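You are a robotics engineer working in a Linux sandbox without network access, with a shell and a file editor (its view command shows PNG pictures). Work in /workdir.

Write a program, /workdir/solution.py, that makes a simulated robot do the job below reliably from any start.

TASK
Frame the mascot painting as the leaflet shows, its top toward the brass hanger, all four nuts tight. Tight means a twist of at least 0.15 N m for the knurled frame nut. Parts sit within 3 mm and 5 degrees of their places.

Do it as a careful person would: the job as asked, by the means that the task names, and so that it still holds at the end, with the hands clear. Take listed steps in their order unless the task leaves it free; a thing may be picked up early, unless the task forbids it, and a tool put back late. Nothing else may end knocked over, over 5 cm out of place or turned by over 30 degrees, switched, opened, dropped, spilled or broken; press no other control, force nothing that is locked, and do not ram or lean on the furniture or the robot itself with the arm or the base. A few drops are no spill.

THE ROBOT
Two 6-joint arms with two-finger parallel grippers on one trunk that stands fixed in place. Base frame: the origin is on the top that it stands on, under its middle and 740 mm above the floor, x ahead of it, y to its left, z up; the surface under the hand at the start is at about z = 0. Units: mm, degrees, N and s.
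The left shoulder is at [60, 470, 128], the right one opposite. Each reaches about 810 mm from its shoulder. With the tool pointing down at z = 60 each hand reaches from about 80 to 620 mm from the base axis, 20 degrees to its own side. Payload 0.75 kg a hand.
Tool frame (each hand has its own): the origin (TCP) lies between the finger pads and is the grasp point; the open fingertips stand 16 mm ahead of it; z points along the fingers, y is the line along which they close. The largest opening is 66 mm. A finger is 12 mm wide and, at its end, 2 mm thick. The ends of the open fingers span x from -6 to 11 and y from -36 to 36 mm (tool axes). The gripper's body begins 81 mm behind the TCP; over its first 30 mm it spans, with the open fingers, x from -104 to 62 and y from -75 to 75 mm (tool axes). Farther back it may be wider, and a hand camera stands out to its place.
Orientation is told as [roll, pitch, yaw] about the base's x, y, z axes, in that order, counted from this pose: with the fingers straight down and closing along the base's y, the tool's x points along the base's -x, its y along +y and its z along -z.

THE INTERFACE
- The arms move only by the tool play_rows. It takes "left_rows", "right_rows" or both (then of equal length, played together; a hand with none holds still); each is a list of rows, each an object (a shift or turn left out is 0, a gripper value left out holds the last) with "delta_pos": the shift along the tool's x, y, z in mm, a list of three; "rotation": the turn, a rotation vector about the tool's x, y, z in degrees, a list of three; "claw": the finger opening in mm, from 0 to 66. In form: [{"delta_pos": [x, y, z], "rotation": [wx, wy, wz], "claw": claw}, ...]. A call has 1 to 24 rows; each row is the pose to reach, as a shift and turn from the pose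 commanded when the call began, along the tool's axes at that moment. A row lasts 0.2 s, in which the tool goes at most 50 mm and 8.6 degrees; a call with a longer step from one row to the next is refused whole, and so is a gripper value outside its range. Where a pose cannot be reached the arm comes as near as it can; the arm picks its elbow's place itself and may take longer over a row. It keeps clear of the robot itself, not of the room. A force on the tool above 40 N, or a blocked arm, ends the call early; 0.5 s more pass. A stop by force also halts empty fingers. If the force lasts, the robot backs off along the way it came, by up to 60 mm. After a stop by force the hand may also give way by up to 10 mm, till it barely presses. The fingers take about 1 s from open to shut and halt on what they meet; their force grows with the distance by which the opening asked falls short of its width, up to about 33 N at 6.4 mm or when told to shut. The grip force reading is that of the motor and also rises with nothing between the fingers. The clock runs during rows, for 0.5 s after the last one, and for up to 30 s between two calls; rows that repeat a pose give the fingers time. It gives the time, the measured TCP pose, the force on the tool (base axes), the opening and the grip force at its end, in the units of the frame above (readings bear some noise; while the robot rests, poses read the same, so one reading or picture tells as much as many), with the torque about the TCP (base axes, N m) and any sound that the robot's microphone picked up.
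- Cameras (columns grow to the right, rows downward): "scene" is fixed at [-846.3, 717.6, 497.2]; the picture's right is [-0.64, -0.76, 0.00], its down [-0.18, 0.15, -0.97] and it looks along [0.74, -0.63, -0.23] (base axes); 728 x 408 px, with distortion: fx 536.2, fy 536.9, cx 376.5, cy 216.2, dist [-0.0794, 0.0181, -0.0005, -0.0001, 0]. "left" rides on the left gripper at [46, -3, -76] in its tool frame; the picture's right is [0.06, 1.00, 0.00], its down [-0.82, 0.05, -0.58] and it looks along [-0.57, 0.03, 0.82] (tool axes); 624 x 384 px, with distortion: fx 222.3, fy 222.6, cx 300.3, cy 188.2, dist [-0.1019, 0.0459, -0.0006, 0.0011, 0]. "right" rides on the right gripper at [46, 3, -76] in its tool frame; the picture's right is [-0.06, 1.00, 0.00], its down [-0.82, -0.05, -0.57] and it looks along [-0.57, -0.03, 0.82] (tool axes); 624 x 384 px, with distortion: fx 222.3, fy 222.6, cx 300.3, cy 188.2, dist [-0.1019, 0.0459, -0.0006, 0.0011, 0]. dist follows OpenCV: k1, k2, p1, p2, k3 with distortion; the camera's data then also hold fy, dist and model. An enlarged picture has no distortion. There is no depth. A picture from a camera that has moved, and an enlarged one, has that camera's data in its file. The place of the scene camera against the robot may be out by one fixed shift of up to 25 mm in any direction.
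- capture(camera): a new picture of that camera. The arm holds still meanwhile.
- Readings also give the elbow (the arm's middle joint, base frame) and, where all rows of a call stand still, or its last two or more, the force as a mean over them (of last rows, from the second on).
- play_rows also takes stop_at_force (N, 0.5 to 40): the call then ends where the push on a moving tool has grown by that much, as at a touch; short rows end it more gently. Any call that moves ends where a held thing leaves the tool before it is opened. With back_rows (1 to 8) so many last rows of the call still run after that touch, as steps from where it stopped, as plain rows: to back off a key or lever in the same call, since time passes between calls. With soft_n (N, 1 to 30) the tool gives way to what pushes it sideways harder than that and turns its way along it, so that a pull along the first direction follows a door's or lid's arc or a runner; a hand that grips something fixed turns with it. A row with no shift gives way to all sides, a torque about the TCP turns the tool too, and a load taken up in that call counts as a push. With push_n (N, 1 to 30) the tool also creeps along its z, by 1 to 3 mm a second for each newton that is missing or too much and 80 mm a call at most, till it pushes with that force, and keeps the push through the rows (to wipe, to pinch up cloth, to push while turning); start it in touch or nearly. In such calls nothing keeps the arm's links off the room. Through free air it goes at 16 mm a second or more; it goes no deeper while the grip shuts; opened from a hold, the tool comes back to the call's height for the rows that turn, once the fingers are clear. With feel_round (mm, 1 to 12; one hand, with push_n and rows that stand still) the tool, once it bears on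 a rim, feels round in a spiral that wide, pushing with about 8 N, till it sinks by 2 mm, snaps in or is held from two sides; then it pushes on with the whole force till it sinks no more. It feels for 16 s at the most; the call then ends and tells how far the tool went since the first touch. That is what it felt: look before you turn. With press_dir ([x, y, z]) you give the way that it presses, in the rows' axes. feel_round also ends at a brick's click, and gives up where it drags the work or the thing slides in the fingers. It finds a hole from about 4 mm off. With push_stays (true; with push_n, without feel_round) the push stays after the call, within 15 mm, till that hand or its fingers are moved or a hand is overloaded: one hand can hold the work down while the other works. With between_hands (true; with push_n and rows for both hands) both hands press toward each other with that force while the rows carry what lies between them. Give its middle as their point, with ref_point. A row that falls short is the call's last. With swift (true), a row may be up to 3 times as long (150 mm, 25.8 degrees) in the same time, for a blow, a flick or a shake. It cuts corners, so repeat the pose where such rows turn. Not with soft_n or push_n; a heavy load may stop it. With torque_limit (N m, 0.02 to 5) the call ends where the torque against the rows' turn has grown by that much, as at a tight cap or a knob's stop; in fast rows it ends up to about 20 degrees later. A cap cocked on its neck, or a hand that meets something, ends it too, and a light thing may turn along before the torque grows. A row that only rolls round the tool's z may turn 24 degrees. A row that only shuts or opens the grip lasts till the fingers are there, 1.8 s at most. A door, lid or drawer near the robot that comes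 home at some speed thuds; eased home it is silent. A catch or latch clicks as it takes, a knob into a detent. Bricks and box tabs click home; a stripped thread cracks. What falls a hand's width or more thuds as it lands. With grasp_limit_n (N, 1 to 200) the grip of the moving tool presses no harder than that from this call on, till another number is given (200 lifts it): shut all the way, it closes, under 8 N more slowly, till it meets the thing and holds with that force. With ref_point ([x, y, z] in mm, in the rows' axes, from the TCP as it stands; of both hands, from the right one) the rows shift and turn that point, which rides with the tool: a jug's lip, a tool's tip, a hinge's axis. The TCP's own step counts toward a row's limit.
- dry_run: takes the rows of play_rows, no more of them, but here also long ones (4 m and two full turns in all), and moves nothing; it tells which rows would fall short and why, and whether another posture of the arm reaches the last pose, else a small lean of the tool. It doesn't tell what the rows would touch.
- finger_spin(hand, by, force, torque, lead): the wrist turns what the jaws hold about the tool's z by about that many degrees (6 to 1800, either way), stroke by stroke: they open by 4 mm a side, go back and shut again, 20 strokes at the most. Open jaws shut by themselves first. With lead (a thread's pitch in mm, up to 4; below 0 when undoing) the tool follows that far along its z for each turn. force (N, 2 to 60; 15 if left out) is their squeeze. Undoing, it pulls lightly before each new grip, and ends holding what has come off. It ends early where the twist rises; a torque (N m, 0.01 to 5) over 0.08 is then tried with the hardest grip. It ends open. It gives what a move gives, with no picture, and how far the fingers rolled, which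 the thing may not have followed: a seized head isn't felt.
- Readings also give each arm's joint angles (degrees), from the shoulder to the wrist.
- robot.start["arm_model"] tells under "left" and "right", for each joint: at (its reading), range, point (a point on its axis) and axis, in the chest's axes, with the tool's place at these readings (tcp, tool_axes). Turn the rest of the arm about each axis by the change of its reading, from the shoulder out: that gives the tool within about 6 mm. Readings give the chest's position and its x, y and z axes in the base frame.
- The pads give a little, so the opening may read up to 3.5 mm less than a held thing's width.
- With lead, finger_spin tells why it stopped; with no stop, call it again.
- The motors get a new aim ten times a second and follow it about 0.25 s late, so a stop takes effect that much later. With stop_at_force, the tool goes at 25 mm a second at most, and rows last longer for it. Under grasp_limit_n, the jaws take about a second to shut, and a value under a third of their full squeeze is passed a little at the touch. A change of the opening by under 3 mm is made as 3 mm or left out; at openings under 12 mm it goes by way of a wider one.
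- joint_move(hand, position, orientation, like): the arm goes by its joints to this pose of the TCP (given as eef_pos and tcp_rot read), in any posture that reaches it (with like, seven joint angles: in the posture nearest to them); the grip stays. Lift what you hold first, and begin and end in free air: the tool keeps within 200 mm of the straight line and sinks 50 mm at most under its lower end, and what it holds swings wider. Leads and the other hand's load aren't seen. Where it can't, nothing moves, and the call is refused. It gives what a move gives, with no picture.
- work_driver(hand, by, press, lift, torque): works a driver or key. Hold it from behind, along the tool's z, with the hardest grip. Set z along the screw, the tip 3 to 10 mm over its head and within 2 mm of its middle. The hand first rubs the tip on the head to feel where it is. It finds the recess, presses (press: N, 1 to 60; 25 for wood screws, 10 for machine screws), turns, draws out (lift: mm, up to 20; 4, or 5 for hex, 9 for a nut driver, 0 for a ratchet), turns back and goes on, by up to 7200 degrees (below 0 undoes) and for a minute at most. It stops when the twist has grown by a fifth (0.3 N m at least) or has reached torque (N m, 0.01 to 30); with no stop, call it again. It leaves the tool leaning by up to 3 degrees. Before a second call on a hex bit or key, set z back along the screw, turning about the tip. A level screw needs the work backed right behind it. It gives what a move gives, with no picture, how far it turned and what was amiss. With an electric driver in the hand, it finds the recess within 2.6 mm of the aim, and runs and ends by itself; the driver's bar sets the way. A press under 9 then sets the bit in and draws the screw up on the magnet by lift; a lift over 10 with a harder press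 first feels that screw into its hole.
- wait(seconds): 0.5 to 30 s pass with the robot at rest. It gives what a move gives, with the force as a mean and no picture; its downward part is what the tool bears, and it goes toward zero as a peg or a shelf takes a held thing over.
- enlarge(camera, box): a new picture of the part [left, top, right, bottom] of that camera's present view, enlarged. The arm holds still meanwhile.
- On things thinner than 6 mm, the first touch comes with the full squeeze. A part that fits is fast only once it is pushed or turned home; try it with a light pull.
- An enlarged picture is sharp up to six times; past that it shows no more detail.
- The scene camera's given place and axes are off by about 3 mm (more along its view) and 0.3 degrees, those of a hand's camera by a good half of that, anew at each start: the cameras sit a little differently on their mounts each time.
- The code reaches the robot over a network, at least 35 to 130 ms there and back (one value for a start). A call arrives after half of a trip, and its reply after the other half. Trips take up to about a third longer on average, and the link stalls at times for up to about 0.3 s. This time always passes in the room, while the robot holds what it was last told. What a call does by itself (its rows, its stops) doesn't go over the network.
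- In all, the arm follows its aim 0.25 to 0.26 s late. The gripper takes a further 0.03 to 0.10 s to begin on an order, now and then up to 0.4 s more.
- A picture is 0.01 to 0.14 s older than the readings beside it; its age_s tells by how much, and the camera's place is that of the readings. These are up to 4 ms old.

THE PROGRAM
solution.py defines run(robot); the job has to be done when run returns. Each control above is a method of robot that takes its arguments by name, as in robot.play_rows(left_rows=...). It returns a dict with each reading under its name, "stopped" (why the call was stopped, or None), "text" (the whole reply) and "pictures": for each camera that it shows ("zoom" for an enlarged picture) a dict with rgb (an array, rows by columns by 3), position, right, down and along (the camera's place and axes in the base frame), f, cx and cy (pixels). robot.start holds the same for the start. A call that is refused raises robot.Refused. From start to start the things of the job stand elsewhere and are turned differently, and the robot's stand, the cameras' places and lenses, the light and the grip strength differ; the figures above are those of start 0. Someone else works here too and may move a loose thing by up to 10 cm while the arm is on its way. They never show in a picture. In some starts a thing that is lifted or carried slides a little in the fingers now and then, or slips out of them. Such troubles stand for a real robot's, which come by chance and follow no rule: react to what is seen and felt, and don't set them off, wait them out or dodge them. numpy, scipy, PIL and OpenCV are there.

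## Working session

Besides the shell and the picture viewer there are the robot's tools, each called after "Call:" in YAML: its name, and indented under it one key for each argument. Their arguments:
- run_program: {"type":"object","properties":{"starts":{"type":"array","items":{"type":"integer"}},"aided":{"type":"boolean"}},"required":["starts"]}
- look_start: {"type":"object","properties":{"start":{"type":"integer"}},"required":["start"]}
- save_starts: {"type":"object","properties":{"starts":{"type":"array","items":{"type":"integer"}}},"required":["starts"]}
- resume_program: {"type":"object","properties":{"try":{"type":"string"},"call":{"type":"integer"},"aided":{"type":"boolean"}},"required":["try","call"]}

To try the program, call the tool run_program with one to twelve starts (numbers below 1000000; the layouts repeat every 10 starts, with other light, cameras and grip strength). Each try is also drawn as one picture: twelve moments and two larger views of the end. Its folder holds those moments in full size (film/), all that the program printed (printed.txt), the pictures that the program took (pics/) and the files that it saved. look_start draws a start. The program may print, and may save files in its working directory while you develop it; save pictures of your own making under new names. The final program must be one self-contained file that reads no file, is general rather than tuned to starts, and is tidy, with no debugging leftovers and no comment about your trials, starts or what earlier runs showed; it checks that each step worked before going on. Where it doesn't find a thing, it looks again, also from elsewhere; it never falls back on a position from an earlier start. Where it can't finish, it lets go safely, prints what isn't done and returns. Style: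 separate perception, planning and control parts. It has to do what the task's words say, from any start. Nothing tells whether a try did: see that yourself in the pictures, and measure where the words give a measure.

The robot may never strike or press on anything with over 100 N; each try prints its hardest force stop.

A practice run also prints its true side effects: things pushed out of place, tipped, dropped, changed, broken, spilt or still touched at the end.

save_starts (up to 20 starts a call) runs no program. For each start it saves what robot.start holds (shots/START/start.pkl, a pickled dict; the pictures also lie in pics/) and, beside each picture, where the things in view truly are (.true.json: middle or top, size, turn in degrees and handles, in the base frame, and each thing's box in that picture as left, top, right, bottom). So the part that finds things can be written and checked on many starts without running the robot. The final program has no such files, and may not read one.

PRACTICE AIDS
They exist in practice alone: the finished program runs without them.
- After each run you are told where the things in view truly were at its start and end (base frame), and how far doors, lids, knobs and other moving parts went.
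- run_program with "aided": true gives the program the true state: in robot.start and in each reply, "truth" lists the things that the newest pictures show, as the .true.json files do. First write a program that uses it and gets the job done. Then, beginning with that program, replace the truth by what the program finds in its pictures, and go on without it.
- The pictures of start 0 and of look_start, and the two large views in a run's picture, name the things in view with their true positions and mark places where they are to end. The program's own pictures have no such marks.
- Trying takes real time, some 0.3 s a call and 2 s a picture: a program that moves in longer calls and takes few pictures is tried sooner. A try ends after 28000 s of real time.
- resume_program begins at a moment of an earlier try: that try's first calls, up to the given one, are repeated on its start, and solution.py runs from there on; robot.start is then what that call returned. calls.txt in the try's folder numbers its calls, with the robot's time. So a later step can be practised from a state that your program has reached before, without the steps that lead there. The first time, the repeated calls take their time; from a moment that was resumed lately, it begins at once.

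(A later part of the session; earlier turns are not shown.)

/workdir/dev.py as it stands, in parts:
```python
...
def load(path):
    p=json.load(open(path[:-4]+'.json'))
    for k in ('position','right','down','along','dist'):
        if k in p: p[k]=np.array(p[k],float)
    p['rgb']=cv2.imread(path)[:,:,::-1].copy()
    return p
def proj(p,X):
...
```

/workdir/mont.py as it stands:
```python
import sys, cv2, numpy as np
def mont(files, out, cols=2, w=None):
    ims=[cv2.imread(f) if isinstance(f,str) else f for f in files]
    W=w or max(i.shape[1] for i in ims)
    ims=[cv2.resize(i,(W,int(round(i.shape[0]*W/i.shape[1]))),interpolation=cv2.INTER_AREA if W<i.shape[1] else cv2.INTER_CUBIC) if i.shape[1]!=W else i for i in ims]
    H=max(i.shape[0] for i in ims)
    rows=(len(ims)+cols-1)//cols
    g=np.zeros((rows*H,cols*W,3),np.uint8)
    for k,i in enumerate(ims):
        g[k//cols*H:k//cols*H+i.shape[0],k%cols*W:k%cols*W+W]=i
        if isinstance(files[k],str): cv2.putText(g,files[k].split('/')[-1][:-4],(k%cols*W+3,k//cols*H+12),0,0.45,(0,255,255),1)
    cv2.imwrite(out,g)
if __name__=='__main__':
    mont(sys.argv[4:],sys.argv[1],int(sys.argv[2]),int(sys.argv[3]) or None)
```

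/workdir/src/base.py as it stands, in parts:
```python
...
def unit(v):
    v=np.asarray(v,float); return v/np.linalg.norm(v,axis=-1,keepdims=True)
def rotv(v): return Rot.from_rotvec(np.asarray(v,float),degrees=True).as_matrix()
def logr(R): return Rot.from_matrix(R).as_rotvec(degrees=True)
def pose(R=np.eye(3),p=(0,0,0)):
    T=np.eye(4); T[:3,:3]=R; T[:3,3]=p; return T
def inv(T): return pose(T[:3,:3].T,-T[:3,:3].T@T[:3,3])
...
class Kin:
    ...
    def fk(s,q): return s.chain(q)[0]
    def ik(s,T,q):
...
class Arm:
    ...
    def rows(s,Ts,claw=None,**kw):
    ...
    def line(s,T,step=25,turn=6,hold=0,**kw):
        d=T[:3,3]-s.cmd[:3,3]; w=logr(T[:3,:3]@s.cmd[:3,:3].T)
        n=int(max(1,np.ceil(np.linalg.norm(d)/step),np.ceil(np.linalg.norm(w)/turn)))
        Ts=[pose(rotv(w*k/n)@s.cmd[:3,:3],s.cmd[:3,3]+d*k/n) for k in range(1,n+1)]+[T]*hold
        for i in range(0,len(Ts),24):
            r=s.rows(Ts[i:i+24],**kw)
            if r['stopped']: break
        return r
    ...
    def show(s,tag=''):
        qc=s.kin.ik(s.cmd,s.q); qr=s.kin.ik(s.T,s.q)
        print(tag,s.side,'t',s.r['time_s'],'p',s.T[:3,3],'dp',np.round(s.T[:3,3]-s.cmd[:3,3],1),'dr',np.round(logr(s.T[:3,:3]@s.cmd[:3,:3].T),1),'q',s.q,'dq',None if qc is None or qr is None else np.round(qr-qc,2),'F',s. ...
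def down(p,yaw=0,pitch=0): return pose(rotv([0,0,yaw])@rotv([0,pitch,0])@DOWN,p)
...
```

```bash
cd /workdir; sed -n 19,85p runs/004_start5/printed.txt | cut -c1-200 | sed 's/ right t/ /; s/ w 6.*//'; ls runs/004_start5/pics/*.png | wc -l; python3 mont.py pics/m.png 3 520 $(ls runs/004_start5/pics/*_right.png | tail -n +2)
```

```text
chest position: [-0.0, -0.0, 127.9]
chest axes: [[1.0, 0.0, 0.0], [0.0, 1.0, 0.0], [0.0, 0.0, 1.0]]
[]
  4.6 p [160.4 -12.8 252.5] dp [ 0.4 -2.8 -7.5] dr [-1.5 -0.4 -0.6] q [ 77.9  25.7  48.9  -0.7 106.8 -11.8] dq [ 0.17  0.    1.51 -0.72 -0.12  0.57] F [-1.8 -7.9 -4.3]
taken ['stopped', 'text', 'taken', 'pictures']
  6.4 p [162.   -7.7 165.3] dp [  2.    2.3 -14.7] dr [-2.1 -0.3 -0.3] q [ 77.9  25.   67.   -0.8  90.1 -11.8] dq [ 0.13  2.24 -0.71 -0.72  0.47  0.43] F [2.1 9.2 1.8]
  10.3 p [124.   28.5 192.6] dp [ 4.  -1.5 -7.4] dr [-1.4 -0.7 -0. ] q [83.  32.1 49.9 -0.8 99.3 82.9] dq [-0.13  0.72  0.21 -0.88  0.37 -0.25] F [-0.9 -9.8 -3.5]
  14.5 p [161.2 -80.3 191.1] dp [ 1.2 -0.3 -8.9] dr [-1.5 -0.6  0.1] q [ 73.9   0.1  98.    3.4  68.8 -17.1] dq [ 0.33  1.    0.28 -1.09 -0.03  0.43] F [1.  6.3 1. ]
  17.3 p [163.2  28.3 191. ] dp [ 3.2 -1.7 -9. ] dr [-1.9 -0.5  0. ] q [ 76.6  47.4  23.1   5.  119.7  33.7] dq [-0.05  1.26 -0.45 -0.97  0.95 -0.31] F [-2.  -7.6 -2.7]
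  21.5 p [200.6  12.6 203.9] dp [  0.6   2.6 -16.1] dr [-2.4 -0.1 -0.1] q [ 74.1  33.8  44.7  -0.9 103.7 -61. ] dq [ 0.33  2.32 -0.82 -0.81  0.77  0.28] F [ 2.6 12.1  3. ]
  24.3 p [ 159.3 -147.6  244.4] dp [-0.7  2.4 -5.6] dr [-1.2 -0.7  0.6] q [ 68.  -18.6 109.4   8.9  67.1 -24.6] dq [ 0.98  0.92 -0.05 -1.31 -0.12  0.44] F [1.2 4.9 2.2]
  26.3 p [ 159.6 -199.6  159.6] dp [-0.4  0.4 -0.4] dr [-0.7 -0.6  0.4] q [ 47.5 -34.8 150.9  64.5  37.4 -88. ] dq [ 0.64  0.04 -0.36 -1.54 -0.41  1.  ] F [1.3 3.1 1.3]
  32.9 p [119.5  49.2 209.8] dp [ -0.5  -0.8 -10.2] dr [-1.3 -0.9  0.6] q [ 83.8  41.2  30.3  -1.1 109.6 127.8] dq [ 0.45 -0.13  2.32 -1.14 -0.97 -0.51] F [ -2.  -11.8  -4.3]
base  39.3 p [160.1  -9.2 164.5] dp [  0.1   0.8 -15.5] dr [-2.1 -0.5 -0.2] q [ 78.2  24.5  67.8  -1.   89.7 -11.7] dq [ 0.4   1.79  0.15 -0.91  0.01  0.61] F [1.5 8.9 1.2]
ax0 1  40.1 p [160.8  -9.6 164.6] dp [ -0.2   0.4 -15.4] dr [-2.1 -0.5 -0.1] q [ 78.1  24.5  67.8  -1.   89.7 -11.8] dq [ 0.42  1.69  0.3  -0.92 -0.03  0.54] F [-0.5  6.7 -0.4]
ax0 2  40.8 p [162.4 -10.1 164.7] dp [  0.4  -0.1 -15.3] dr [-2.2 -0.5 -0.1] q [ 77.8  24.5  67.8  -1.   89.7 -12. ] dq [ 0.35  1.68  0.3  -0.95  0.07  0.46] F [ 0.1  2.9 -1.1]
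ax0 3  41.5 p [162.6 -10.1 164.9] dp [ -0.4  -0.1 -15.1] dr [-2.1 -0.5 -0.2] q [ 77.8  24.5  67.8  -1.   89.7 -12.1] dq [ 0.44  1.56  0.44 -0.92 -0.05  0.65] F [-0.4  2.7 -2.1]
ax0 4  42.3 p [162.9 -10.2 165. ] dp [ -1.1  -0.2 -15. ] dr [-2.1 -0.5 -0.1] q [ 77.8  24.4  67.8  -1.   89.7 -12.1] dq [ 0.52  1.5   0.51 -0.93 -0.07  0.63] F [1.7 5.2 0. ]
ax0 6  43.0 p [164.3 -10.9 165.1] dp [ -1.7  -0.9 -14.9] dr [-2.2 -0.5 -0.1] q [ 77.6  24.4  67.8  -1.   89.9 -12.3] dq [ 0.58  1.39  0.67 -0.96 -0.02  0.69] F [-0.1  0.7 -2.2]
ax0 8  43.8 p [167.2 -11.7 165.3] dp [ -0.8  -1.7 -14.7] dr [-2.2 -0.5 -0.1] q [ 77.3  24.4  67.8  -1.   89.9 -12.7] dq [ 0.46  1.25  0.85 -0.97 -0.07  0.57] F [-0.8 -2.9 -3.2]
ax0 7  44.5 p [167.3 -11.6 165.5] dp [  0.3  -1.6 -14.5] dr [-2.2 -0.5 -0.1] q [ 77.3  24.4  67.8  -1.   89.9 -12.7] dq [ 0.33  1.33  0.69 -0.97  0.01  0.44] F [ 0.4 -2.1 -2.7]
ax0 6  45.3 p [167.3 -11.5 165.7] dp [  1.3  -1.5 -14.3] dr [-2.2 -0.5 -0.1] q [ 77.3  24.4  67.8  -1.   89.9 -12.7] dq [ 0.22  1.4   0.54 -0.97  0.09  0.33] F [ 0.1  1.3 -0.9]
ax0 5  46.0 p [167.1 -10.8 165.7] dp [  2.1  -0.8 -14.3] dr [-2.1 -0.5 -0.1] q [ 77.3  24.4  67.7  -1.   89.8 -12.7] dq [ 0.13  1.52  0.35 -0.95  0.07  0.24] F [0.7 5.5 1.5]
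ax0 4  46.8 p [167.1 -10.8 165.8] dp [  3.1  -0.8 -14.2] dr [-2.  -0.6 -0.1] q [ 77.3  24.4  67.8  -1.   89.8 -12.7] dq [ 0.04  1.47  0.4  -1.02 -0.06  0.16] F [0.2 6.3 0.6]
ax0 2  47.5 p [167.1 -10.9 165.8] dp [  5.1  -0.9 -14.2] dr [-2.  -0.6 -0.1] q [ 77.3  24.4  67.8  -1.   89.8 -12.6] dq [-0.2   1.55  0.28 -1.02 -0.01 -0.08] F [ 1.   2.1 -1.1]
ax0 0  48.3 p [164.5 -11.2 164.9] dp [  4.5  -1.2 -15.1] dr [-2.1 -0.5 -0.1] q [ 77.6  24.3  68.1  -1.   89.6 -12.3] dq [-0.17  1.56  0.45 -0.94 -0.06 -0.05] F [1.7 7.8 0.6]
ax1 1  49.0 p [164.  -11.2 164.9] dp [  4.   -2.2 -15.1] dr [-2.1 -0.6 -0.2] q [ 77.7  24.3  68.1  -1.   89.6 -12.2] dq [-0.1   1.3   0.86 -1.03 -0.23  0.12] F [ 0.3  0.7 -1.5]
ax1 2  49.8 p [163.6 -11.3 165.7] dp [  3.6  -3.3 -14.3] dr [-2.2 -0.5 -0.2] q [ 77.7  24.3  67.9  -1.   89.9 -12.2] dq [-0.11  1.12  0.99 -0.95 -0.06  0.1 ] F [-0.4 -2.1 -2.4]
ax1 3  50.5 p [163.6 -10.7 166.9] dp [  3.6  -3.7 -13.1] dr [-2.1 -0.6 -0.2] q [ 77.7  24.3  67.7  -1.   89.9 -12.1] dq [-0.09  0.93  1.06 -1.03 -0.06  0.12] F [-0.8 -2.7 -2.2]
ax1 4  51.2 p [163.5  -9.3 169.7] dp [  3.5  -3.3 -10.3] dr [-1.6 -0.7 -0.2] q [ 77.7  24.3  67.2  -1.   90.  -12.1] dq [-0.07  0.59  1.05 -1.02 -0.22  0.14] F [-0.3 -6.5 -2.8]
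ax1 6  52.0 p [163.8  -7.5 172.5] dp [ 3.8 -3.5 -7.5] dr [-1.4 -0.7 -0.2] q [ 77.8  24.4  66.4  -1.   90.4 -12.1] dq [-0.13  0.38  0.83 -0.98  0.    0.07] F [-1.3 -8.2 -2.3]
ax1 8  52.7 p [164.1  -6.  172.1] dp [ 4.1 -4.  -7.9] dr [-1.5 -0.7 -0.2] q [ 77.8  24.8  65.9  -1.   90.6 -12.1] dq [-0.17  0.36  0.95 -1.    0.01  0.03] F [-1.1 -7.5 -3.5]
ax1 7  53.5 p [163.8  -5.9 172.1] dp [ 3.8 -2.9 -7.9] dr [-1.4 -0.7 -0.2] q [ 77.8  24.8  65.9  -1.   90.6 -12.1] dq [-0.11  0.52  0.7  -0.98  0.01  0.08] F [-0.2 -7.  -2.2]
ax1 6  54.2 p [163.8  -5.8 172.1] dp [ 3.8 -1.8 -7.9] dr [-1.4 -0.7 -0.2] q [ 77.8  24.8  65.8  -1.   90.6 -12.1] dq [-0.08  0.77  0.3  -0.98  0.16  0.11] F [-0.3 -3.1 -0.9]
ax1 5  55.0 p [163.8  -5.3 172. ] dp [ 3.8 -0.3 -8. ] dr [-1.3 -0.7 -0.2] q [ 77.8  24.8  65.9  -1.   90.5 -12.1] dq [-0.05  1.03 -0.09 -0.95  0.19  0.14] F [1.8 3.7 2.1]
ax1 4  55.7 p [163.4  -6.1 169.7] dp [  3.4  -0.1 -10.3] dr [-1.5 -0.7 -0.2] q [ 77.8  24.9  66.3  -1.   90.3 -12.1] dq [ 0.01  1.22  0.05 -0.99  0.06  0.21] F [1.2 5.4 0.8]
ax1 2  56.5 p [163.4  -7.3 167.4] dp [  3.4   0.7 -12.6] dr [-1.9 -0.6 -0.2] q [ 77.8  24.8  66.7  -1.   90.2 -12.1] dq [ 0.03  1.73 -0.32 -0.98  0.32  0.23] F [1.9 8.4 1.2]
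ax1 0  57.2 p [163.   -9.1 165.2] dp [  3.    0.9 -14.8] dr [-2.1 -0.6 -0.1] q [ 77.8  24.7  67.4  -1.   89.9 -12.1] dq [ 0.1   1.93 -0.19 -1.03  0.2   0.21] F [2.  8.3 0.3]
ax2 1  57.9 p [162.7  -9.5 165.9] dp [  2.7   0.5 -15.1] dr [-2.1 -0.6 -0.1] q [ 77.8  24.5  67.5  -1.   89.9 -12.1] dq [ 0.13  1.82  0.03 -1.02  0.08  0.23] F [2.4 9.  1.5]
ax2 2  58.7 p [162.7  -9.6 166. ] dp [  2.7   0.4 -16. ] dr [-2.1 -0.6 -0.1] q [ 77.8  24.5  67.6  -1.   89.9 -12.1] dq [ 0.12  1.8   0.24 -1.02 -0.11  0.23] F [ 1.8  5.5 -1.2]
ax2 3  59.4 p [162.6 -10.7 166.2] dp [  2.6  -0.7 -16.8] dr [-2.4 -0.5 -0.1] q [ 77.8  24.5  67.6  -1.   90.2 -12.1] dq [ 0.09  1.79  0.4  -0.99  0.04  0.2 ] F [-0.3  0.4 -1.5]
ax2 4  60.2 p [162.3 -11.3 166.5] dp [  2.3  -1.3 -17.5] dr [-2.5 -0.5 -0.1] q [ 77.8  24.5  67.5  -1.   90.4 -12. ] dq [ 0.12  1.72  0.66 -1.01 -0.04  0.23] F [-0.1  1.8 -2.9]
ax2 6  60.9 p [162.5 -11.4 169.8] dp [  2.5  -1.4 -16.2] dr [-2.6 -0.5 -0.2] q [ 77.8  24.4  67.   -1.   91.  -12. ] dq [ 0.1   1.76  0.35 -1.03  0.33  0.29] F [ 0.2 -0.7 -2.9]
ax2 8  61.7 p [162.2 -11.5 170.8] dp [  2.2  -1.5 -17.2] dr [-2.6 -0.5 -0.2] q [ 77.9  24.4  66.8  -1.   91.2 -12. ] dq [ 0.14  1.71  0.62 -1.03  0.11  0.32] F [ 0.2  0.8 -1.6]
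ax2 7  62.4 p [162.2 -11.5 171.1] dp [  2.2  -1.5 -15.9] dr [-2.5 -0.5 -0.2] q [ 77.9  24.4  66.8  -1.   91.2 -12. ] dq [ 0.13  1.64  0.49 -1.01  0.22  0.32] F [ 1.6  2.6 -2. ]
ax2 6  63.2 p [162.3 -11.2 171.3] dp [  2.3  -1.2 -14.7] dr [-2.4 -0.5 -0.2] q [ 77.9  24.4  66.7  -1.   91.2 -12. ] dq [ 0.11  1.63  0.26 -0.99  0.35  0.3 ] F [ 0.8  2.4 -1.2]
ax2 5  63.9 p [162.4 -10.4 171.4] dp [  2.4  -0.4 -13.6] dr [-2.2 -0.6 -0.2] q [ 77.9  24.4  66.7  -1.   91.  -12. ] dq [ 0.15  1.65  0.02 -1.04  0.36  0.34] F [1.8 6.  0.1]
ax2 4  64.7 p [162.7 -10.2 169.5] dp [  2.7  -0.2 -14.5] dr [-2.1 -0.6 -0.1] q [ 77.9  24.4  67.   -1.   90.6 -12. ] dq [ 0.11  1.64  0.21 -1.03  0.08  0.21] F [2.1 8.1 2.1]
ax2 2  65.4 p [162.4 -10.6 168.3] dp [  2.4  -0.6 -13.7] dr [-2.2 -0.6 -0.1] q [ 77.9  24.3  67.4  -1.   90.3 -12. ] dq [ 0.14  1.62  0.08 -1.04  0.32  0.24] F [2.2 8.8 1.1]
ax2 0  66.2 p [162.4 -10.6 166.8] dp [  2.4  -0.6 -13.2] dr [-2.1 -0.6 -0.1] q [ 77.9  24.2  67.8  -1.   89.8 -12. ] dq [ 0.13  1.55  0.09 -1.02  0.28  0.24] F [2.  9.1 1.8]
wait  69.7 p [162.4 -10.8 166.9] dp [  2.4  -0.8 -13.1] dr [-2.  -0.6 -0.1] q [ 77.9  24.2  67.9  -1.   89.8 -12. ] dq [ 0.12  1.43  0.26 -1.    0.13  0.23] F [1.  7.6 1. ]
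wait  80.3 p [162.2 -11.2 167.9] dp [  2.2  -1.2 -12.1] dr [-1.9 -0.7 -0.1] q [ 77.9  24.   68.   -1.1  89.8 -12. ] dq [ 0.17  1.24  0.38 -1.08  0.09  0.28] F [0.8 5.1 1.8]
shut  81.8 p [161.9 -11.2 168. ] dp [  1.9  -1.2 -12. ] dr [-1.9 -0.6 -0.1] q [ 77.9  24.   68.   -1.   89.8 -12. ] dq [ 0.16  1.24  0.36 -0.98  0.13  0.27] F [-0.1  2.3 -0.7] w 0.0
time_s: 83.5
left_eef_pos: [326.5, 356.1, 250.2]
left_tcp_rot: [0.6, 1.2, -0.1]
left_contact_force: [0.3, -0.4, 0.0]
left_ft_torque: [-0.01, 0.01, 0.0]
left_grip_width: 66.0
left_finger_force: 0.1
left_joint angles: [23.2, -12.2, 0.0, 99.1, -0.1, 94.4, 23.0]
left_elbow: [54.9, 471.9, 433.9]
right_eef_pos: [251.1, -348.1, 246.6]
right_tcp_rot: [0.1, 0.8, 30.6]
right_contact_force: [4.9, 3.0, 1.8]
right_ft_torque: [0.01, -0.1, 0.04]
right_grip_width: 0.0
23
```

View /workdir/pics/m.png

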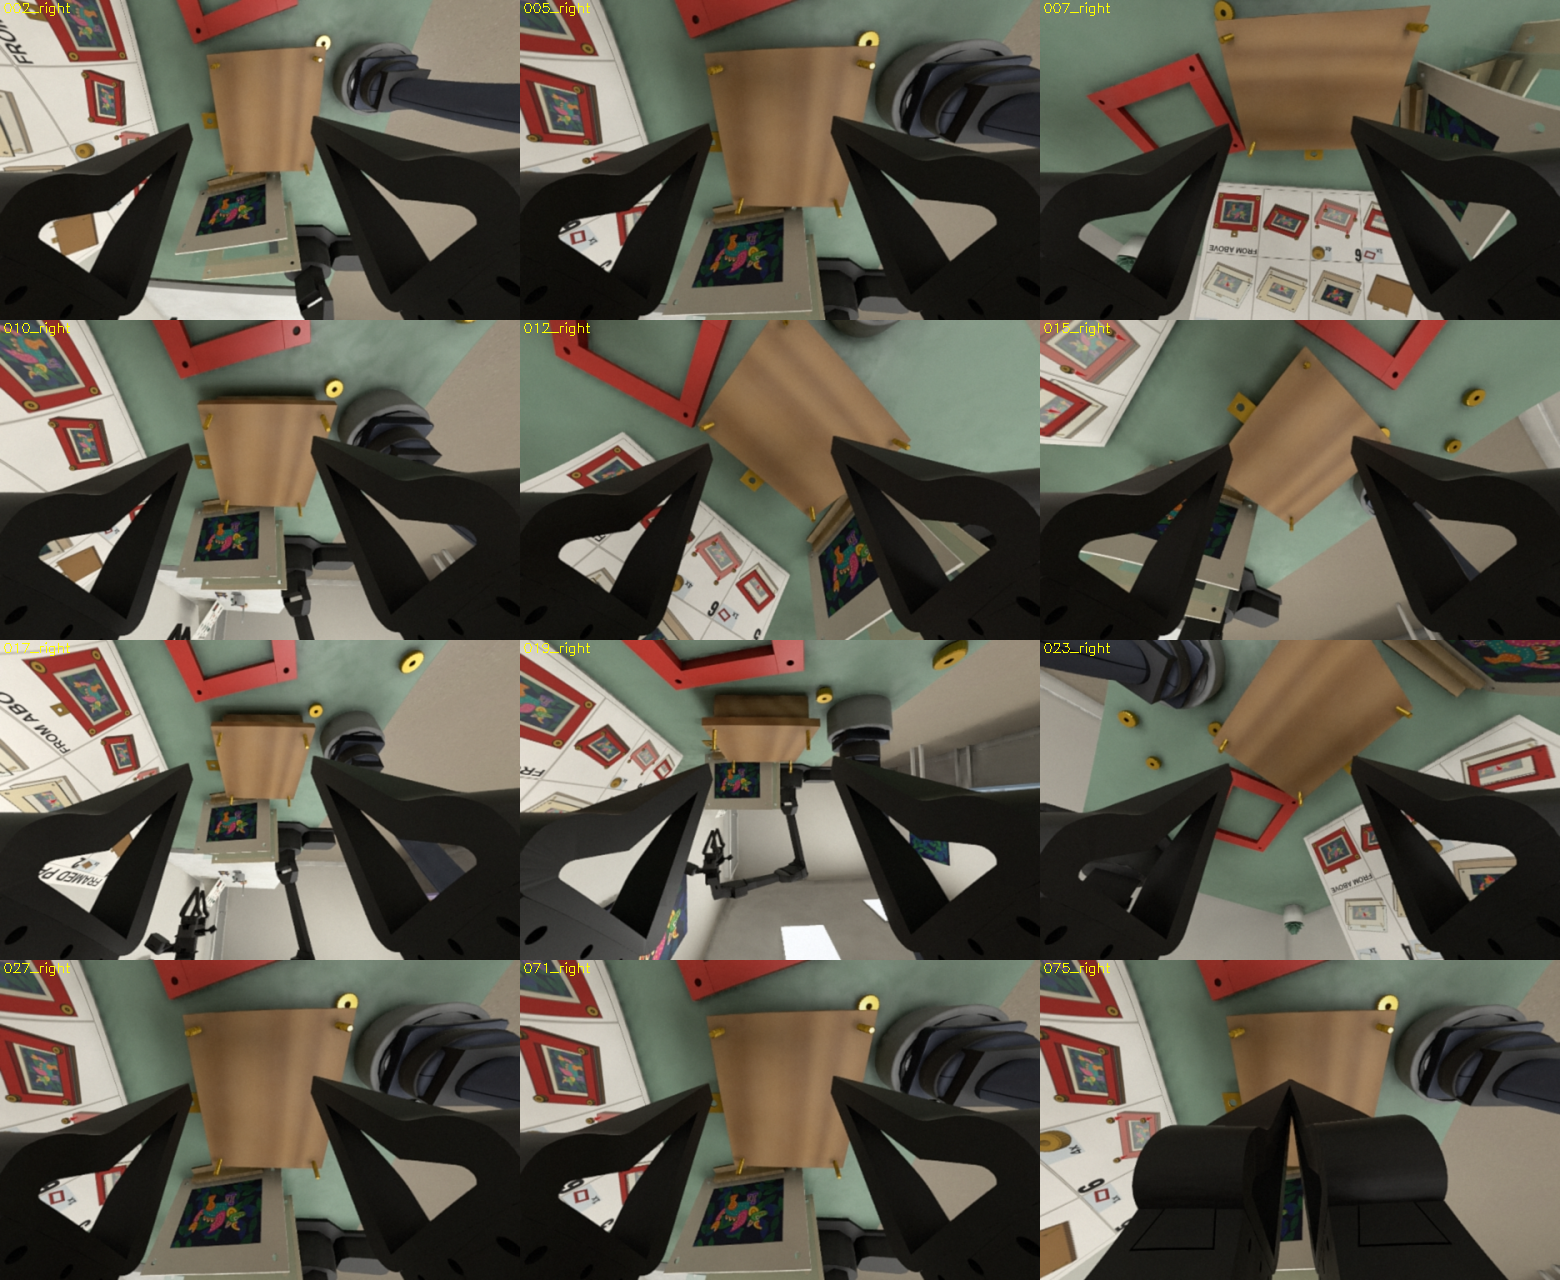

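```bash
cd /workdir; cat > cal1.py <<'EOF'
import sys; sys.path.insert(0,'src')
from base import *
from dev import *
from scipy.optimize import least_squares
from scipy.ndimage import map_coordinates, gaussian_filter
start,log=pickle.load(open(sys.argv[1]+'/log.pkl','rb'))
y0=float(sys.argv[2])
def camT(p): return pose(Rot.from_matrix(np.stack([p['right'],p['down'],p['along']],1)).as_matrix(),p['position'])
def withT(p,T):
    q=dict(p); q['right'],q['down'],q['along'],q['position']=T[:3].T; return q
C=np.array([[80,y0-100,48],[240,y0-100,48],[240,y0+100,48],[80,y0+100,48]],float)
out=[];ims=[]
for e in log:
    if e[0]!='cap': continue
    _,side,T,q,p=e
    kin=Kin(start,side); Tc=camT(p); M=inv(T)@Tc
    rgb=p['rgb'].astype(float); dark=cv2.dilate((rgb.max(2)<45).astype(np.uint8),np.ones((7,7)))
    red=gaussian_filter(rgb[...,0]-rgb[...,1],0.7); lum=gaussian_filter(rgb[...,0],0.7)
    wood=((rgb[...,0]>rgb[...,1]*1.15)&(rgb[...,0]<rgb[...,1]*1.7)&(rgb[...,2]<rgb[...,1]*.82)&(rgb[...,0]>85)).astype(float)
    t=np.linspace(.04,.96,40)[:,None]
    X=np.vstack([C[i]+(C[(i+1)%4]-C[i])*t for i in range(4)]); N=np.repeat([[0,-1,0],[1,0,0],[0,1,0],[-1,0,0]],40,0)
    def Tx(x): return pose(rotv(x[3:])@Tc[:3,:3],Tc[:3,3]+x[:3])
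    best=None
    for a in np.arange(-9,9,.5):
      for b in np.arange(-9,9,.5):
        for c in (-4,0,4):
          x=np.r_[0,0,0,Tc[:3,:3]@[a,b,c]]; pp=withT(p,Tx(x))
          s=(map_coordinates(wood,proj(pp,X-6*N).T[::-1],order=0)-map_coordinates(wood,proj(pp,X+6*N).T[::-1],order=0)).sum()
          if best is None or s>best[0]: best=(s,x)
    x=best[1]
    for rng in (7,5,3,2,2):
        pp=withT(p,Tx(x)); uv=proj(pp,X); tn=unit(proj(pp,X+np.cross([0,0,1],N))-uv); n=np.c_[tn[:,1],-tn[:,0]]; n*=np.sign(((proj(pp,X+N)-uv)*n).sum(1))[:,None]
        s=np.arange(-rng,rng+.01,.1); P=uv[:,None]+s[None,:,None]*n[:,None]
        vis=(((proj(pp,X-[0,0,8])-uv)*n).sum(1)>0.5)
        g=np.where(vis[:,None],-np.gradient(map_coordinates(lum,[P[...,1],P[...,0]],order=3),axis=1),-np.gradient(map_coordinates(red,[P[...,1],P[...,0]],order=3),axis=1))*10
        k=g.argmax(1); ok=(g.max(1)>4)&(map_coordinates(dark,uv.T[::-1],order=0,cval=1)==0)&(k>0)&(k<len(s)-1)
        tgt=uv+s[k][:,None]*n
        f=lambda x:np.r_[((proj(withT(p,Tx(x)),X)-tgt)*n).sum(1)[ok],x[:3]/100,x[3:]/40]
        r=least_squares(f,x,loss='cauchy',f_scale=rng/6); x=r.x
    Tt=Tx(x)@inv(M); D=inv(T)@Tt
    qr=kin.ik(T,q); qt=kin.ik(Tt,q)
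    print(side[0],q,'fk',np.round((kin.fk(q)-T)[:3,3],1),'n',ok.sum(),'%.2f'%np.median(np.abs(r.fun)),'base dp',np.round((Tt-T)[:3,3],1),'tool dp',np.round(D[:3,3],1),'dr',np.round(logr(D[:3,:3]),1),'dq',None if qt is None else np.round(qt-qr,1))
    out.append((side,T,q,Tt,M))
for s in ('left','right'):
    Ms=np.array([np.r_[o[4][:3,3],logr(o[4][:3,:3])] for o in out if o[0]==s]); print(s,Ms.mean(0),Ms.std(0))
pickle.dump((start,out),open(sys.argv[1]+'/cal.pkl','wb'))
EOF
python3 cal1.py runs/004_start5 50
```

```text
r [ 77.9  25.7  48.9  -0.7 106.8 -11.8] fk [0.  0.2 0. ] n 136 0.10 base dp [ 5.1 -2.  -3.8] tool dp [ 1.9 -5.1  3.9] dr [3.7 1.6 0.3] dq [ 1.   0.2  0.5 -4.1  0.1  0.1]
r [ 77.9  25.   67.   -0.8  90.1 -11.8] fk [-0.1  0.  -0.6] n 121 0.10 base dp [ 7.4 -1.8 -3.6] tool dp [ 1.6 -7.4  3.7] dr [ 3.4  1.7 -1. ] dq [ 0.6  0.7 -0.3 -3.7  0.5 -0.4]
r [83.  32.1 49.9 -0.8 99.3 82.9] fk [ 0.1 -0.2 -0. ] n 112 0.10 base dp [ 5.4  0.1 -3.6] tool dp [-5.3  0.2  3.7] dr [ 1.6 -3.8 -0.3] dq [ 0.9  1.2 -1.2 -4.   1.1 -0. ]
r [ 73.9   0.1  98.    3.4  68.8 -17.1] fk [-0.2  0.1  0.4] n 138 0.10 base dp [ 8.  -2.3 -5.6] tool dp [ 3.5 -7.9  5. ] dr [ 2.7  2.  -2.5] dq [ 0.4  0.8 -0.1 -3.5  0.4 -0.9]
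r [ 76.6  47.4  23.1   5.  119.7  33.7] fk [ 0.  -0.1  0.4] n 119 0.10 base dp [ 2.9 -2.4 -4.8] tool dp [-1.3 -3.6  4.7] dr [ 3.3 -1.   1.2] dq [ 0.9 -0.   1.1 -3.7 -0.   0.2]
r [ 74.1  33.8  44.7  -0.9 103.7 -61. ] fk [-0.1  0.2  0.5] n 93 0.09 base dp [ 6.5 -2.  -3.9] tool dp [ 5.9 -3.3  4. ] dr [1.  3.5 0. ] dq [ 0.6  0.6 -0.2 -3.6  0.5 -0.2]
r [ 68.  -18.6 109.4   8.9  67.1 -24.6] fk [ 0.1 -0.2 -0. ] n 153 0.10 base dp [ 9.5 -3.3 -7.9] tool dp [ 6.3 -9.3  6. ] dr [ 1.9  2.3 -2.5] dq [-0.2  0.9  0.2 -2.9  0.2 -1.6]
r [ 47.5 -34.8 150.9  64.5  37.4 -88. ] fk [-0.2  0.2  0.2] n 118 0.11 base dp [ -5.   -0.6 -11.7] tool dp [9.8 5.1 6.4] dr [-2.2  2.6 -3.8] dq [ 0.7  2.  -0.2 -2.2  0.9 -2.7]
r [ 83.8  41.2  30.3  -1.1 109.6 127.8] fk [0.6 0.3 0.2] n 99 0.10 base dp [ 4.4  0.1 -3.4] tool dp [-3.   3.1  3.5] dr [-1.5 -3.5  0.5] dq [ 0.9  1.5 -2.  -3.9  1.5  0. ]
r [ 78.2  24.5  67.8  -1.   89.7 -11.7] fk [-0.3  0.1  0.2] n 127 0.10 base dp [ 7.3 -1.4 -3.3] tool dp [ 1.3 -7.3  3.5] dr [ 3.5  1.7 -1.1] dq [ 0.7  0.8 -0.5 -3.7  0.7 -0.4]
r [ 77.9  24.2  67.9  -1.   89.8 -12. ] fk [-0.4  0.3 -0.3] n 124 0.10 base dp [ 7.1 -1.4 -3.6] tool dp [ 1.3 -7.1  3.7] dr [ 3.5  1.7 -1.1] dq [ 0.7  0.8 -0.4 -3.8  0.6 -0.4]
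r [ 77.9  24.   68.   -1.   89.8 -12. ] fk [ 0.   0.2 -0.2] n 79 0.10 base dp [13.  -1.8 -4.4] tool dp [  1.6 -12.9   4.6] dr [ 1.3  1.5 -1.2] dq [-0.9  1.2 -1.  -1.7  1.  -2.1]
l [ 74.6   5.7  73.6  -0.8 101.6 -14.9] fk [ 0.3 -0.4 -0.2] n 131 0.10 base dp [-6.5 -8.9 -2.7] tool dp [-8.8 -6.6  2.4] dr [-2.8 -2.2  1.3] dq [ 2.4 -0.7  1.5 -2.3 -3.5  0.7]
l [ 75.4   8.5  80.8  -0.8  90.7 -14.7] fk [-0.6 -0.2 -0.2] n 79 0.09 base dp [ -8.7 -10.8  -2.3] tool dp [-10.8  -8.7   2.2] dr [-3.4 -1.9  1.7] dq [ 3.  -0.2  0.8 -2.9 -3.2  1.4]
l [81.7 12.8 75.6 -0.7 92.3 81.7] fk [-0.2  0.2  0.3] n 118 0.10 base dp [ -8.5 -10.9  -2.8] tool dp [  8.5 -10.9   2.6] dr [ 1.9 -2.6  1.6] dq [ 2.4  0.4  0.  -2.3 -2.6  0.8]
l [ 70.4 -13.3 102.    4.3  77.7 -19.9] fk [ 0.3 -0.   0.4] n 96 0.10 base dp [-2.7 -7.6 -0.3] tool dp [-7.3 -2.8  2.1] dr [-2.2 -1.9  1.9] dq [ 2.  -0.4  0.8 -2.  -3.1  0.4]
l [ 74.1  17.1  67.9   4.2 104.6  29.2] fk [-0.3  0.   0. ] n 120 0.10 base dp [-5.7 -9.8 -4.3] tool dp [ -3.7 -11.    3.5] dr [-0.6 -3.   1.2] dq [ 1.9 -0.1  0.6 -1.8 -3.   0.3]
l [ 70.8  12.3  74.9  -0.9  94.  -64.4] fk [ 0.1  0.1 -0.3] n 101 0.10 base dp [-6.6 -8.6 -1.7] tool dp [-10.8   1.5   1.4] dr [-3.7  0.8  1.7] dq [ 2.3 -0.9  1.6 -2.3 -3.6  0.6]
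l [ 58.1 -32.6 113.2  12.5  78.3 -33.3] fk [-0.2  0.   0.1] n 98 0.10 base dp [10.  -5.2  0.8] tool dp [-4.8 10.1  1.5] dr [-0.4 -1.   0.8] dq [-1.9  1.2 -0.6  1.  -1.2 -2.8]
l [ 82.5  13.   73.7  -1.   94.2 126.7] fk [ 0.   0.3 -0.3] n 128 0.10 base dp [ -6.6 -10.2  -2.4] tool dp [11.9 -2.7  2.1] dr [2.9 0.1 1.6] dq [ 1.8  0.2  0.3 -1.7 -2.8  0.2]
left [ 46.24  -3.17 -76.06 -28.14 -26.42  83.62] [0.46 0.28 0.1  0.06 0.08 0.04]
right [ 46.48   2.78 -75.15 -26.82 -28.58  90.16] [0.19 0.15 0.18 0.08 0.05 0.03]
```

```bash
cd /workdir; cat > src/e2.py <<'EOF'
def run(robot):
    log=[]; L=Arm(robot,'left',log); R=Arm(robot,'right',log)
    rng=np.random.default_rng(0)
    try:
        R.line(down([160,-60,260],80)); R.line(down([160,-60,140],80),hold=3); R.show()
        qc=R.kin.ik(R.cmd,R.q)
        qq=lambda:R.kin.ik(R.T,R.q)
        band=np.array([.35,.9,.7,.6,.3,.4])
        def dither(qc,a0,a1,n=22,per=1):
            am=np.linspace(a0,a1,n)
            R.rows([R.kin.fk(qc+band*[1,1,-1,1,1,1]*am[k]*(-1)**(k//per)) for k in range(n)]+[R.kin.fk(qc)])
        for a0,a1,n,per in [(2.5,.5,22,1),(2.5,.5,10,1),(2,.4,22,2)]:
            print('dither',a0,a1,n,per); E=[]
            for k in range(8):
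                q=qc+rng.normal(size=6)*.5
                dither(q,a0,a1,n,per); E.append(np.r_[qq()-q,(R.T-R.cmd)[:3,3]])
            print('  mean',np.mean(E,0),'std',np.std(E,0),R.r['time_s'],R.F)
        for sg in (1,-1):
            dither(qc,2.5,.5); q0=qq()
            for a in (.6,.9,1.2,1.5,1.8,2.1,2.4,2.8,3.2):
                R.rows([R.kin.fk(qc+sg*a*band*[1,1,-1,1,1,1]),R.kin.fk(qc)]); print('pulse',sg*a,(qq()-q0)*[1,1,-1,1,1,1])
        for sg in (1,-1):
            dither(qc,2.5,.5); q0=qq()
            for a in (.3,.6,.8,1,1.2,1.4,1.6,1.8,2.,2.5,3):
                R.rows([R.kin.fk(qc+sg*a*band*[1,1,-1,1,1,1])]); print('step',sg*a*band,(qq()-q0)*[1,1,-1,1,1,1])
    finally:
        pickle.dump((robot.start,log),open('log.pkl','wb'))
    print('.'*1500)
EOF
cat src/base.py src/e2.py > solution.py
```

```text
(no output)
```

Call:
run_program:
  starts: [5]

```text
start 5: the program ran to its end; ended at 165 s after 70 calls; force stops 0; side effects: none; picture: runs/005_start5/film.png
truly, at the start (base frame, mm): mascot painting middle [230.0, 214.0, 86.0], turned 17.0 degrees; cream window mount middle [202.0, 306.0, 86.0], turned 17.0 degrees; clear acrylic pane middle [216.0, 260.0, 86.0], turned 17.0 degrees; red picture frame middle [214.0, -181.0, 6.0], turned -77.0 degrees; knurled frame nut middle [74.0, -52.0, 7.0], turned -125.0 degrees; knurled frame nut middle [-31.0, -121.0, 7.0], turned -102.0 degrees; knurled frame nut middle [19.0, -174.0, 7.0], turned -125.0 degrees; knurled frame nut middle [45.0, -287.0, 7.0], turned -55.0 degrees; slotted sheet stand middle [217.0, 258.0, 13.0], turned -73.0 degrees; leaflet middle [475.0, 42.0, 133.0], turned -96.0 degrees; frame back panel middle [174.0, 50.0, 61.0], turned -90.0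 degrees
truly, at the end (base frame, mm): mascot painting middle [230.0, 214.0, 86.0], turned 17.0 degrees; cream window mount middle [202.0, 306.0, 86.0], turned 17.0 degrees; clear acrylic pane middle [216.0, 260.0, 86.0], turned 17.0 degrees; red picture frame middle [214.0, -181.0, 6.0], turned -77.0 degrees; knurled frame nut middle [74.0, -52.0, 7.0], turned -125.0 degrees; knurled frame nut middle [-31.0, -121.0, 7.0], turned -102.0 degrees; knurled frame nut middle [19.0, -174.0, 7.0], turned -125.0 degrees; knurled frame nut middle [45.0, -287.0, 7.0], turned -55.0 degrees; frame back panel middle [174.0, 50.0, 61.0], turned -90.0 degrees; slotted sheet stand middle [217.0, 258.0, 13.0], turned -73.0 degrees; leaflet middle [475.0, 42.0, 133.0], turned -96.0 degrees
  0.75 1.  ] [0.63 1.39 1.17 1.43 0.66 0.92]
step [1.05 2.7  2.1  1.8  0.9  1.2 ] [0.75 1.96 1.66 1.92 1.1  1.04]
step [-0.1  -0.27 -0.21 -0.18 -0.09 -0.12] [-0.   -0.    0.01  0.    0.02 -0.  ]
step [-0.21 -0.54 -0.42 -0.36 -0.18 -0.24] [-0.01 -0.28 -0.47 -0.09 -0.49  0.02]
step [-0.28 -0.72 -0.56 -0.48 -0.24 -0.32] [-0.01 -0.3  -0.5  -0.09 -0.5   0.02]
step [-0.35 -0.9  -0.7  -0.6  -0.3  -0.4 ] [ 0.01 -0.39 -0.55 -0.51 -0.4  -0.27]
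step [-0.42 -1.08 -0.84 -0.72 -0.36 -0.48] [-0.04 -0.36 -0.5  -0.62 -0.3  -0.4 ]
step [-0.49 -1.26 -0.98 -0.84 -0.42 -0.56] [-0.26 -0.5  -0.49 -0.61 -0.34 -0.53]
step [-0.56 -1.44 -1.12 -0.96 -0.48 -0.64] [-0.36 -0.74 -0.53 -0.69 -0.45 -0.6 ]
step [-0.63 -1.62 -1.26 -1.08 -0.54 -0.72] [-0.56 -0.87 -0.61 -0.7  -0.41 -0.81]
step [-0.7 -1.8 -1.4 -1.2 -0.6 -0.8] [-0.59 -1.18 -0.98 -0.89 -0.68 -0.78]
step [-0.88 -2.25 -1.75 -1.5  -0.75 -1.  ] [-0.62 -1.66 -1.42 -1.08 -0.86 -0.87]
step [-1.05 -2.7  -2.1  -1.8  -0.9  -1.2 ] [-0.67 -2.15 -1.69 -1.88 -0.9  -0.84]
............................................................................................................................................................................................................................................................................................................................................................................................................................................................................................................................................................................................................................................................................................................................................................................................................................................................................................................................................................................................................................................................................................................................................................................................................................................................................................................................................................................................................................................................................................................................................................
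```

```bash
cd /workdir; cut -c1-200 runs/005_start5/printed.txt
```

```text
 right t 6.3 p [161.5 -60.2 138.8] dp [ 1.5 -0.2 -1.2] dr [-0.5 -0.6 -0.4] q [76.4 14.1 88.6 -0.8 77.7 -3. ] dq [ 0.14  0.32 -0.22 -0.74  0.26  0.69] F [-0.5  0.9  2.6] w 66.0
dither 2.5 0.5 22 1
  mean [ 0.04  0.88  0.36 -0.88  0.03  0.18  2.24 -2.27 -8.28] std [0.12 0.11 0.2  0.05 0.16 0.11 0.83 0.65 0.96] 47.5 [0.5 3.5 0.8]
dither 2.5 0.5 10 1
  mean [ 0.08  0.93  0.34 -0.88  0.05  0.28  1.91 -2.23 -8.5 ] std [0.09 0.14 0.11 0.07 0.19 0.09 0.65 0.78 0.87] 69.5 [ 0.2 -0.6 -0.7]
dither 2 0.4 22 2
  mean [ 0.1   0.96  0.24 -0.71  0.24  0.26  1.19 -2.19 -8.21] std [0.07 0.1  0.15 0.05 0.17 0.13 0.55 0.95 0.27] 110.6 [-0.8 -4.4 -1.6]
pulse 0.6 [ 0.04  0.05  0.26 -0.    0.32  0.03]
pulse 0.9 [ 0.09  0.12  0.47 -0.    0.45  0.09]
pulse 1.2 [0.2  0.2  0.39 0.1  0.4  0.17]
pulse 1.5 [0.2  0.19 0.33 0.31 0.15 0.13]
pulse 1.8 [0.17 0.35 0.4  0.29 0.48 0.1 ]
pulse 2.1 [0.21 0.72 0.83 0.3  0.43 0.24]
pulse 2.4 [0.25 0.69 0.61 0.3  0.24 0.29]
pulse 2.8 [0.33 0.69 0.81 0.18 0.73 0.28]
pulse 3.2 [0.42 1.02 1.07 0.29 0.58 0.45]
pulse -0.6 [-0.    0.02  0.05 -0.01  0.13 -0.  ]
pulse -0.9 [-0.    0.04 -0.22 -0.32 -0.08  0.07]
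pulse -1.2 [ 0.   -0.11 -0.48  0.1  -0.36  0.08]
pulse -1.5 [ 0.   -0.19 -0.53 -0.03 -0.05 -0.19]
pulse -1.8 [-0.   -0.71 -0.79 -0.42 -0.   -0.11]
pulse -2.1 [-0.04 -0.69 -0.53 -0.2   0.15  0.01]
pulse -2.4 [-0.1  -0.85 -0.83 -0.09 -0.18 -0.27]
pulse -2.8 [ 0.05 -0.98 -1.22 -0.31 -0.37 -0.28]
pulse -3.2 [-0.08 -1.2  -1.48 -0.1  -0.39  0.05]
step [0.1  0.27 0.21 0.18 0.09 0.12] [0.   0.04 0.09 0.18 0.47 0.06]
step [0.21 0.54 0.42 0.36 0.18 0.24] [ 0.   -0.02  0.11  0.2   0.34  0.05]
step [0.28 0.72 0.56 0.48 0.24 0.32] [-0.01  0.03  0.15  0.71  0.36  0.03]
step [0.35 0.9  0.7  0.6  0.3  0.4 ] [-0.06  0.18  0.46  0.91  0.64 -0.06]
step [0.42 1.08 0.84 0.72 0.36 0.48] [-0.04  0.26  0.56  0.9   0.75 -0.04]
step [0.49 1.26 0.98 0.84 0.42 0.56] [-0.02  0.32  0.52  0.91  0.56 -0.02]
step [0.56 1.44 1.12 0.96 0.48 0.64] [0.2  0.73 0.75 1.11 0.59 0.15]
step [0.63 1.62 1.26 1.08 0.54 0.72] [0.3  0.85 0.83 1.11 0.55 0.25]
step [0.7 1.8 1.4 1.2 0.6 0.8] [0.32 1.05 0.97 1.21 0.59 0.26]
step [0.88 2.25 1.75 1.5  0.75 1.  ] [0.63 1.39 1.17 1.43 0.66 0.92]
step [1.05 2.7  2.1  1.8  0.9  1.2 ] [0.75 1.96 1.66 1.92 1.1  1.04]
step [-0.1  -0.27 -0.21 -0.18 -0.09 -0.12] [-0.   -0.    0.01  0.    0.02 -0.  ]
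step [-0.21 -0.54 -0.42 -0.36 -0.18 -0.24] [-0.01 -0.28 -0.47 -0.09 -0.49  0.02]
step [-0.28 -0.72 -0.56 -0.48 -0.24 -0.32] [-0.01 -0.3  -0.5  -0.09 -0.5   0.02]
step [-0.35 -0.9  -0.7  -0.6  -0.3  -0.4 ] [ 0.01 -0.39 -0.55 -0.51 -0.4  -0.27]
step [-0.42 -1.08 -0.84 -0.72 -0.36 -0.48] [-0.04 -0.36 -0.5  -0.62 -0.3  -0.4 ]
step [-0.49 -1.26 -0.98 -0.84 -0.42 -0.56] [-0.26 -0.5  -0.49 -0.61 -0.34 -0.53]
step [-0.56 -1.44 -1.12 -0.96 -0.48 -0.64] [-0.36 -0.74 -0.53 -0.69 -0.45 -0.6 ]
step [-0.63 -1.62 -1.26 -1.08 -0.54 -0.72] [-0.56 -0.87 -0.61 -0.7  -0.41 -0.81]
step [-0.7 -1.8 -1.4 -1.2 -0.6 -0.8] [-0.59 -1.18 -0.98 -0.89 -0.68 -0.78]
step [-0.88 -2.25 -1.75 -1.5  -0.75 -1.  ] [-0.62 -1.66 -1.42 -1.08 -0.86 -0.87]
step [-1.05 -2.7  -2.1  -1.8  -0.9  -1.2 ] [-0.67 -2.15 -1.69 -1.88 -0.9  -0.84]
........................................................................................................................................................................................................
```

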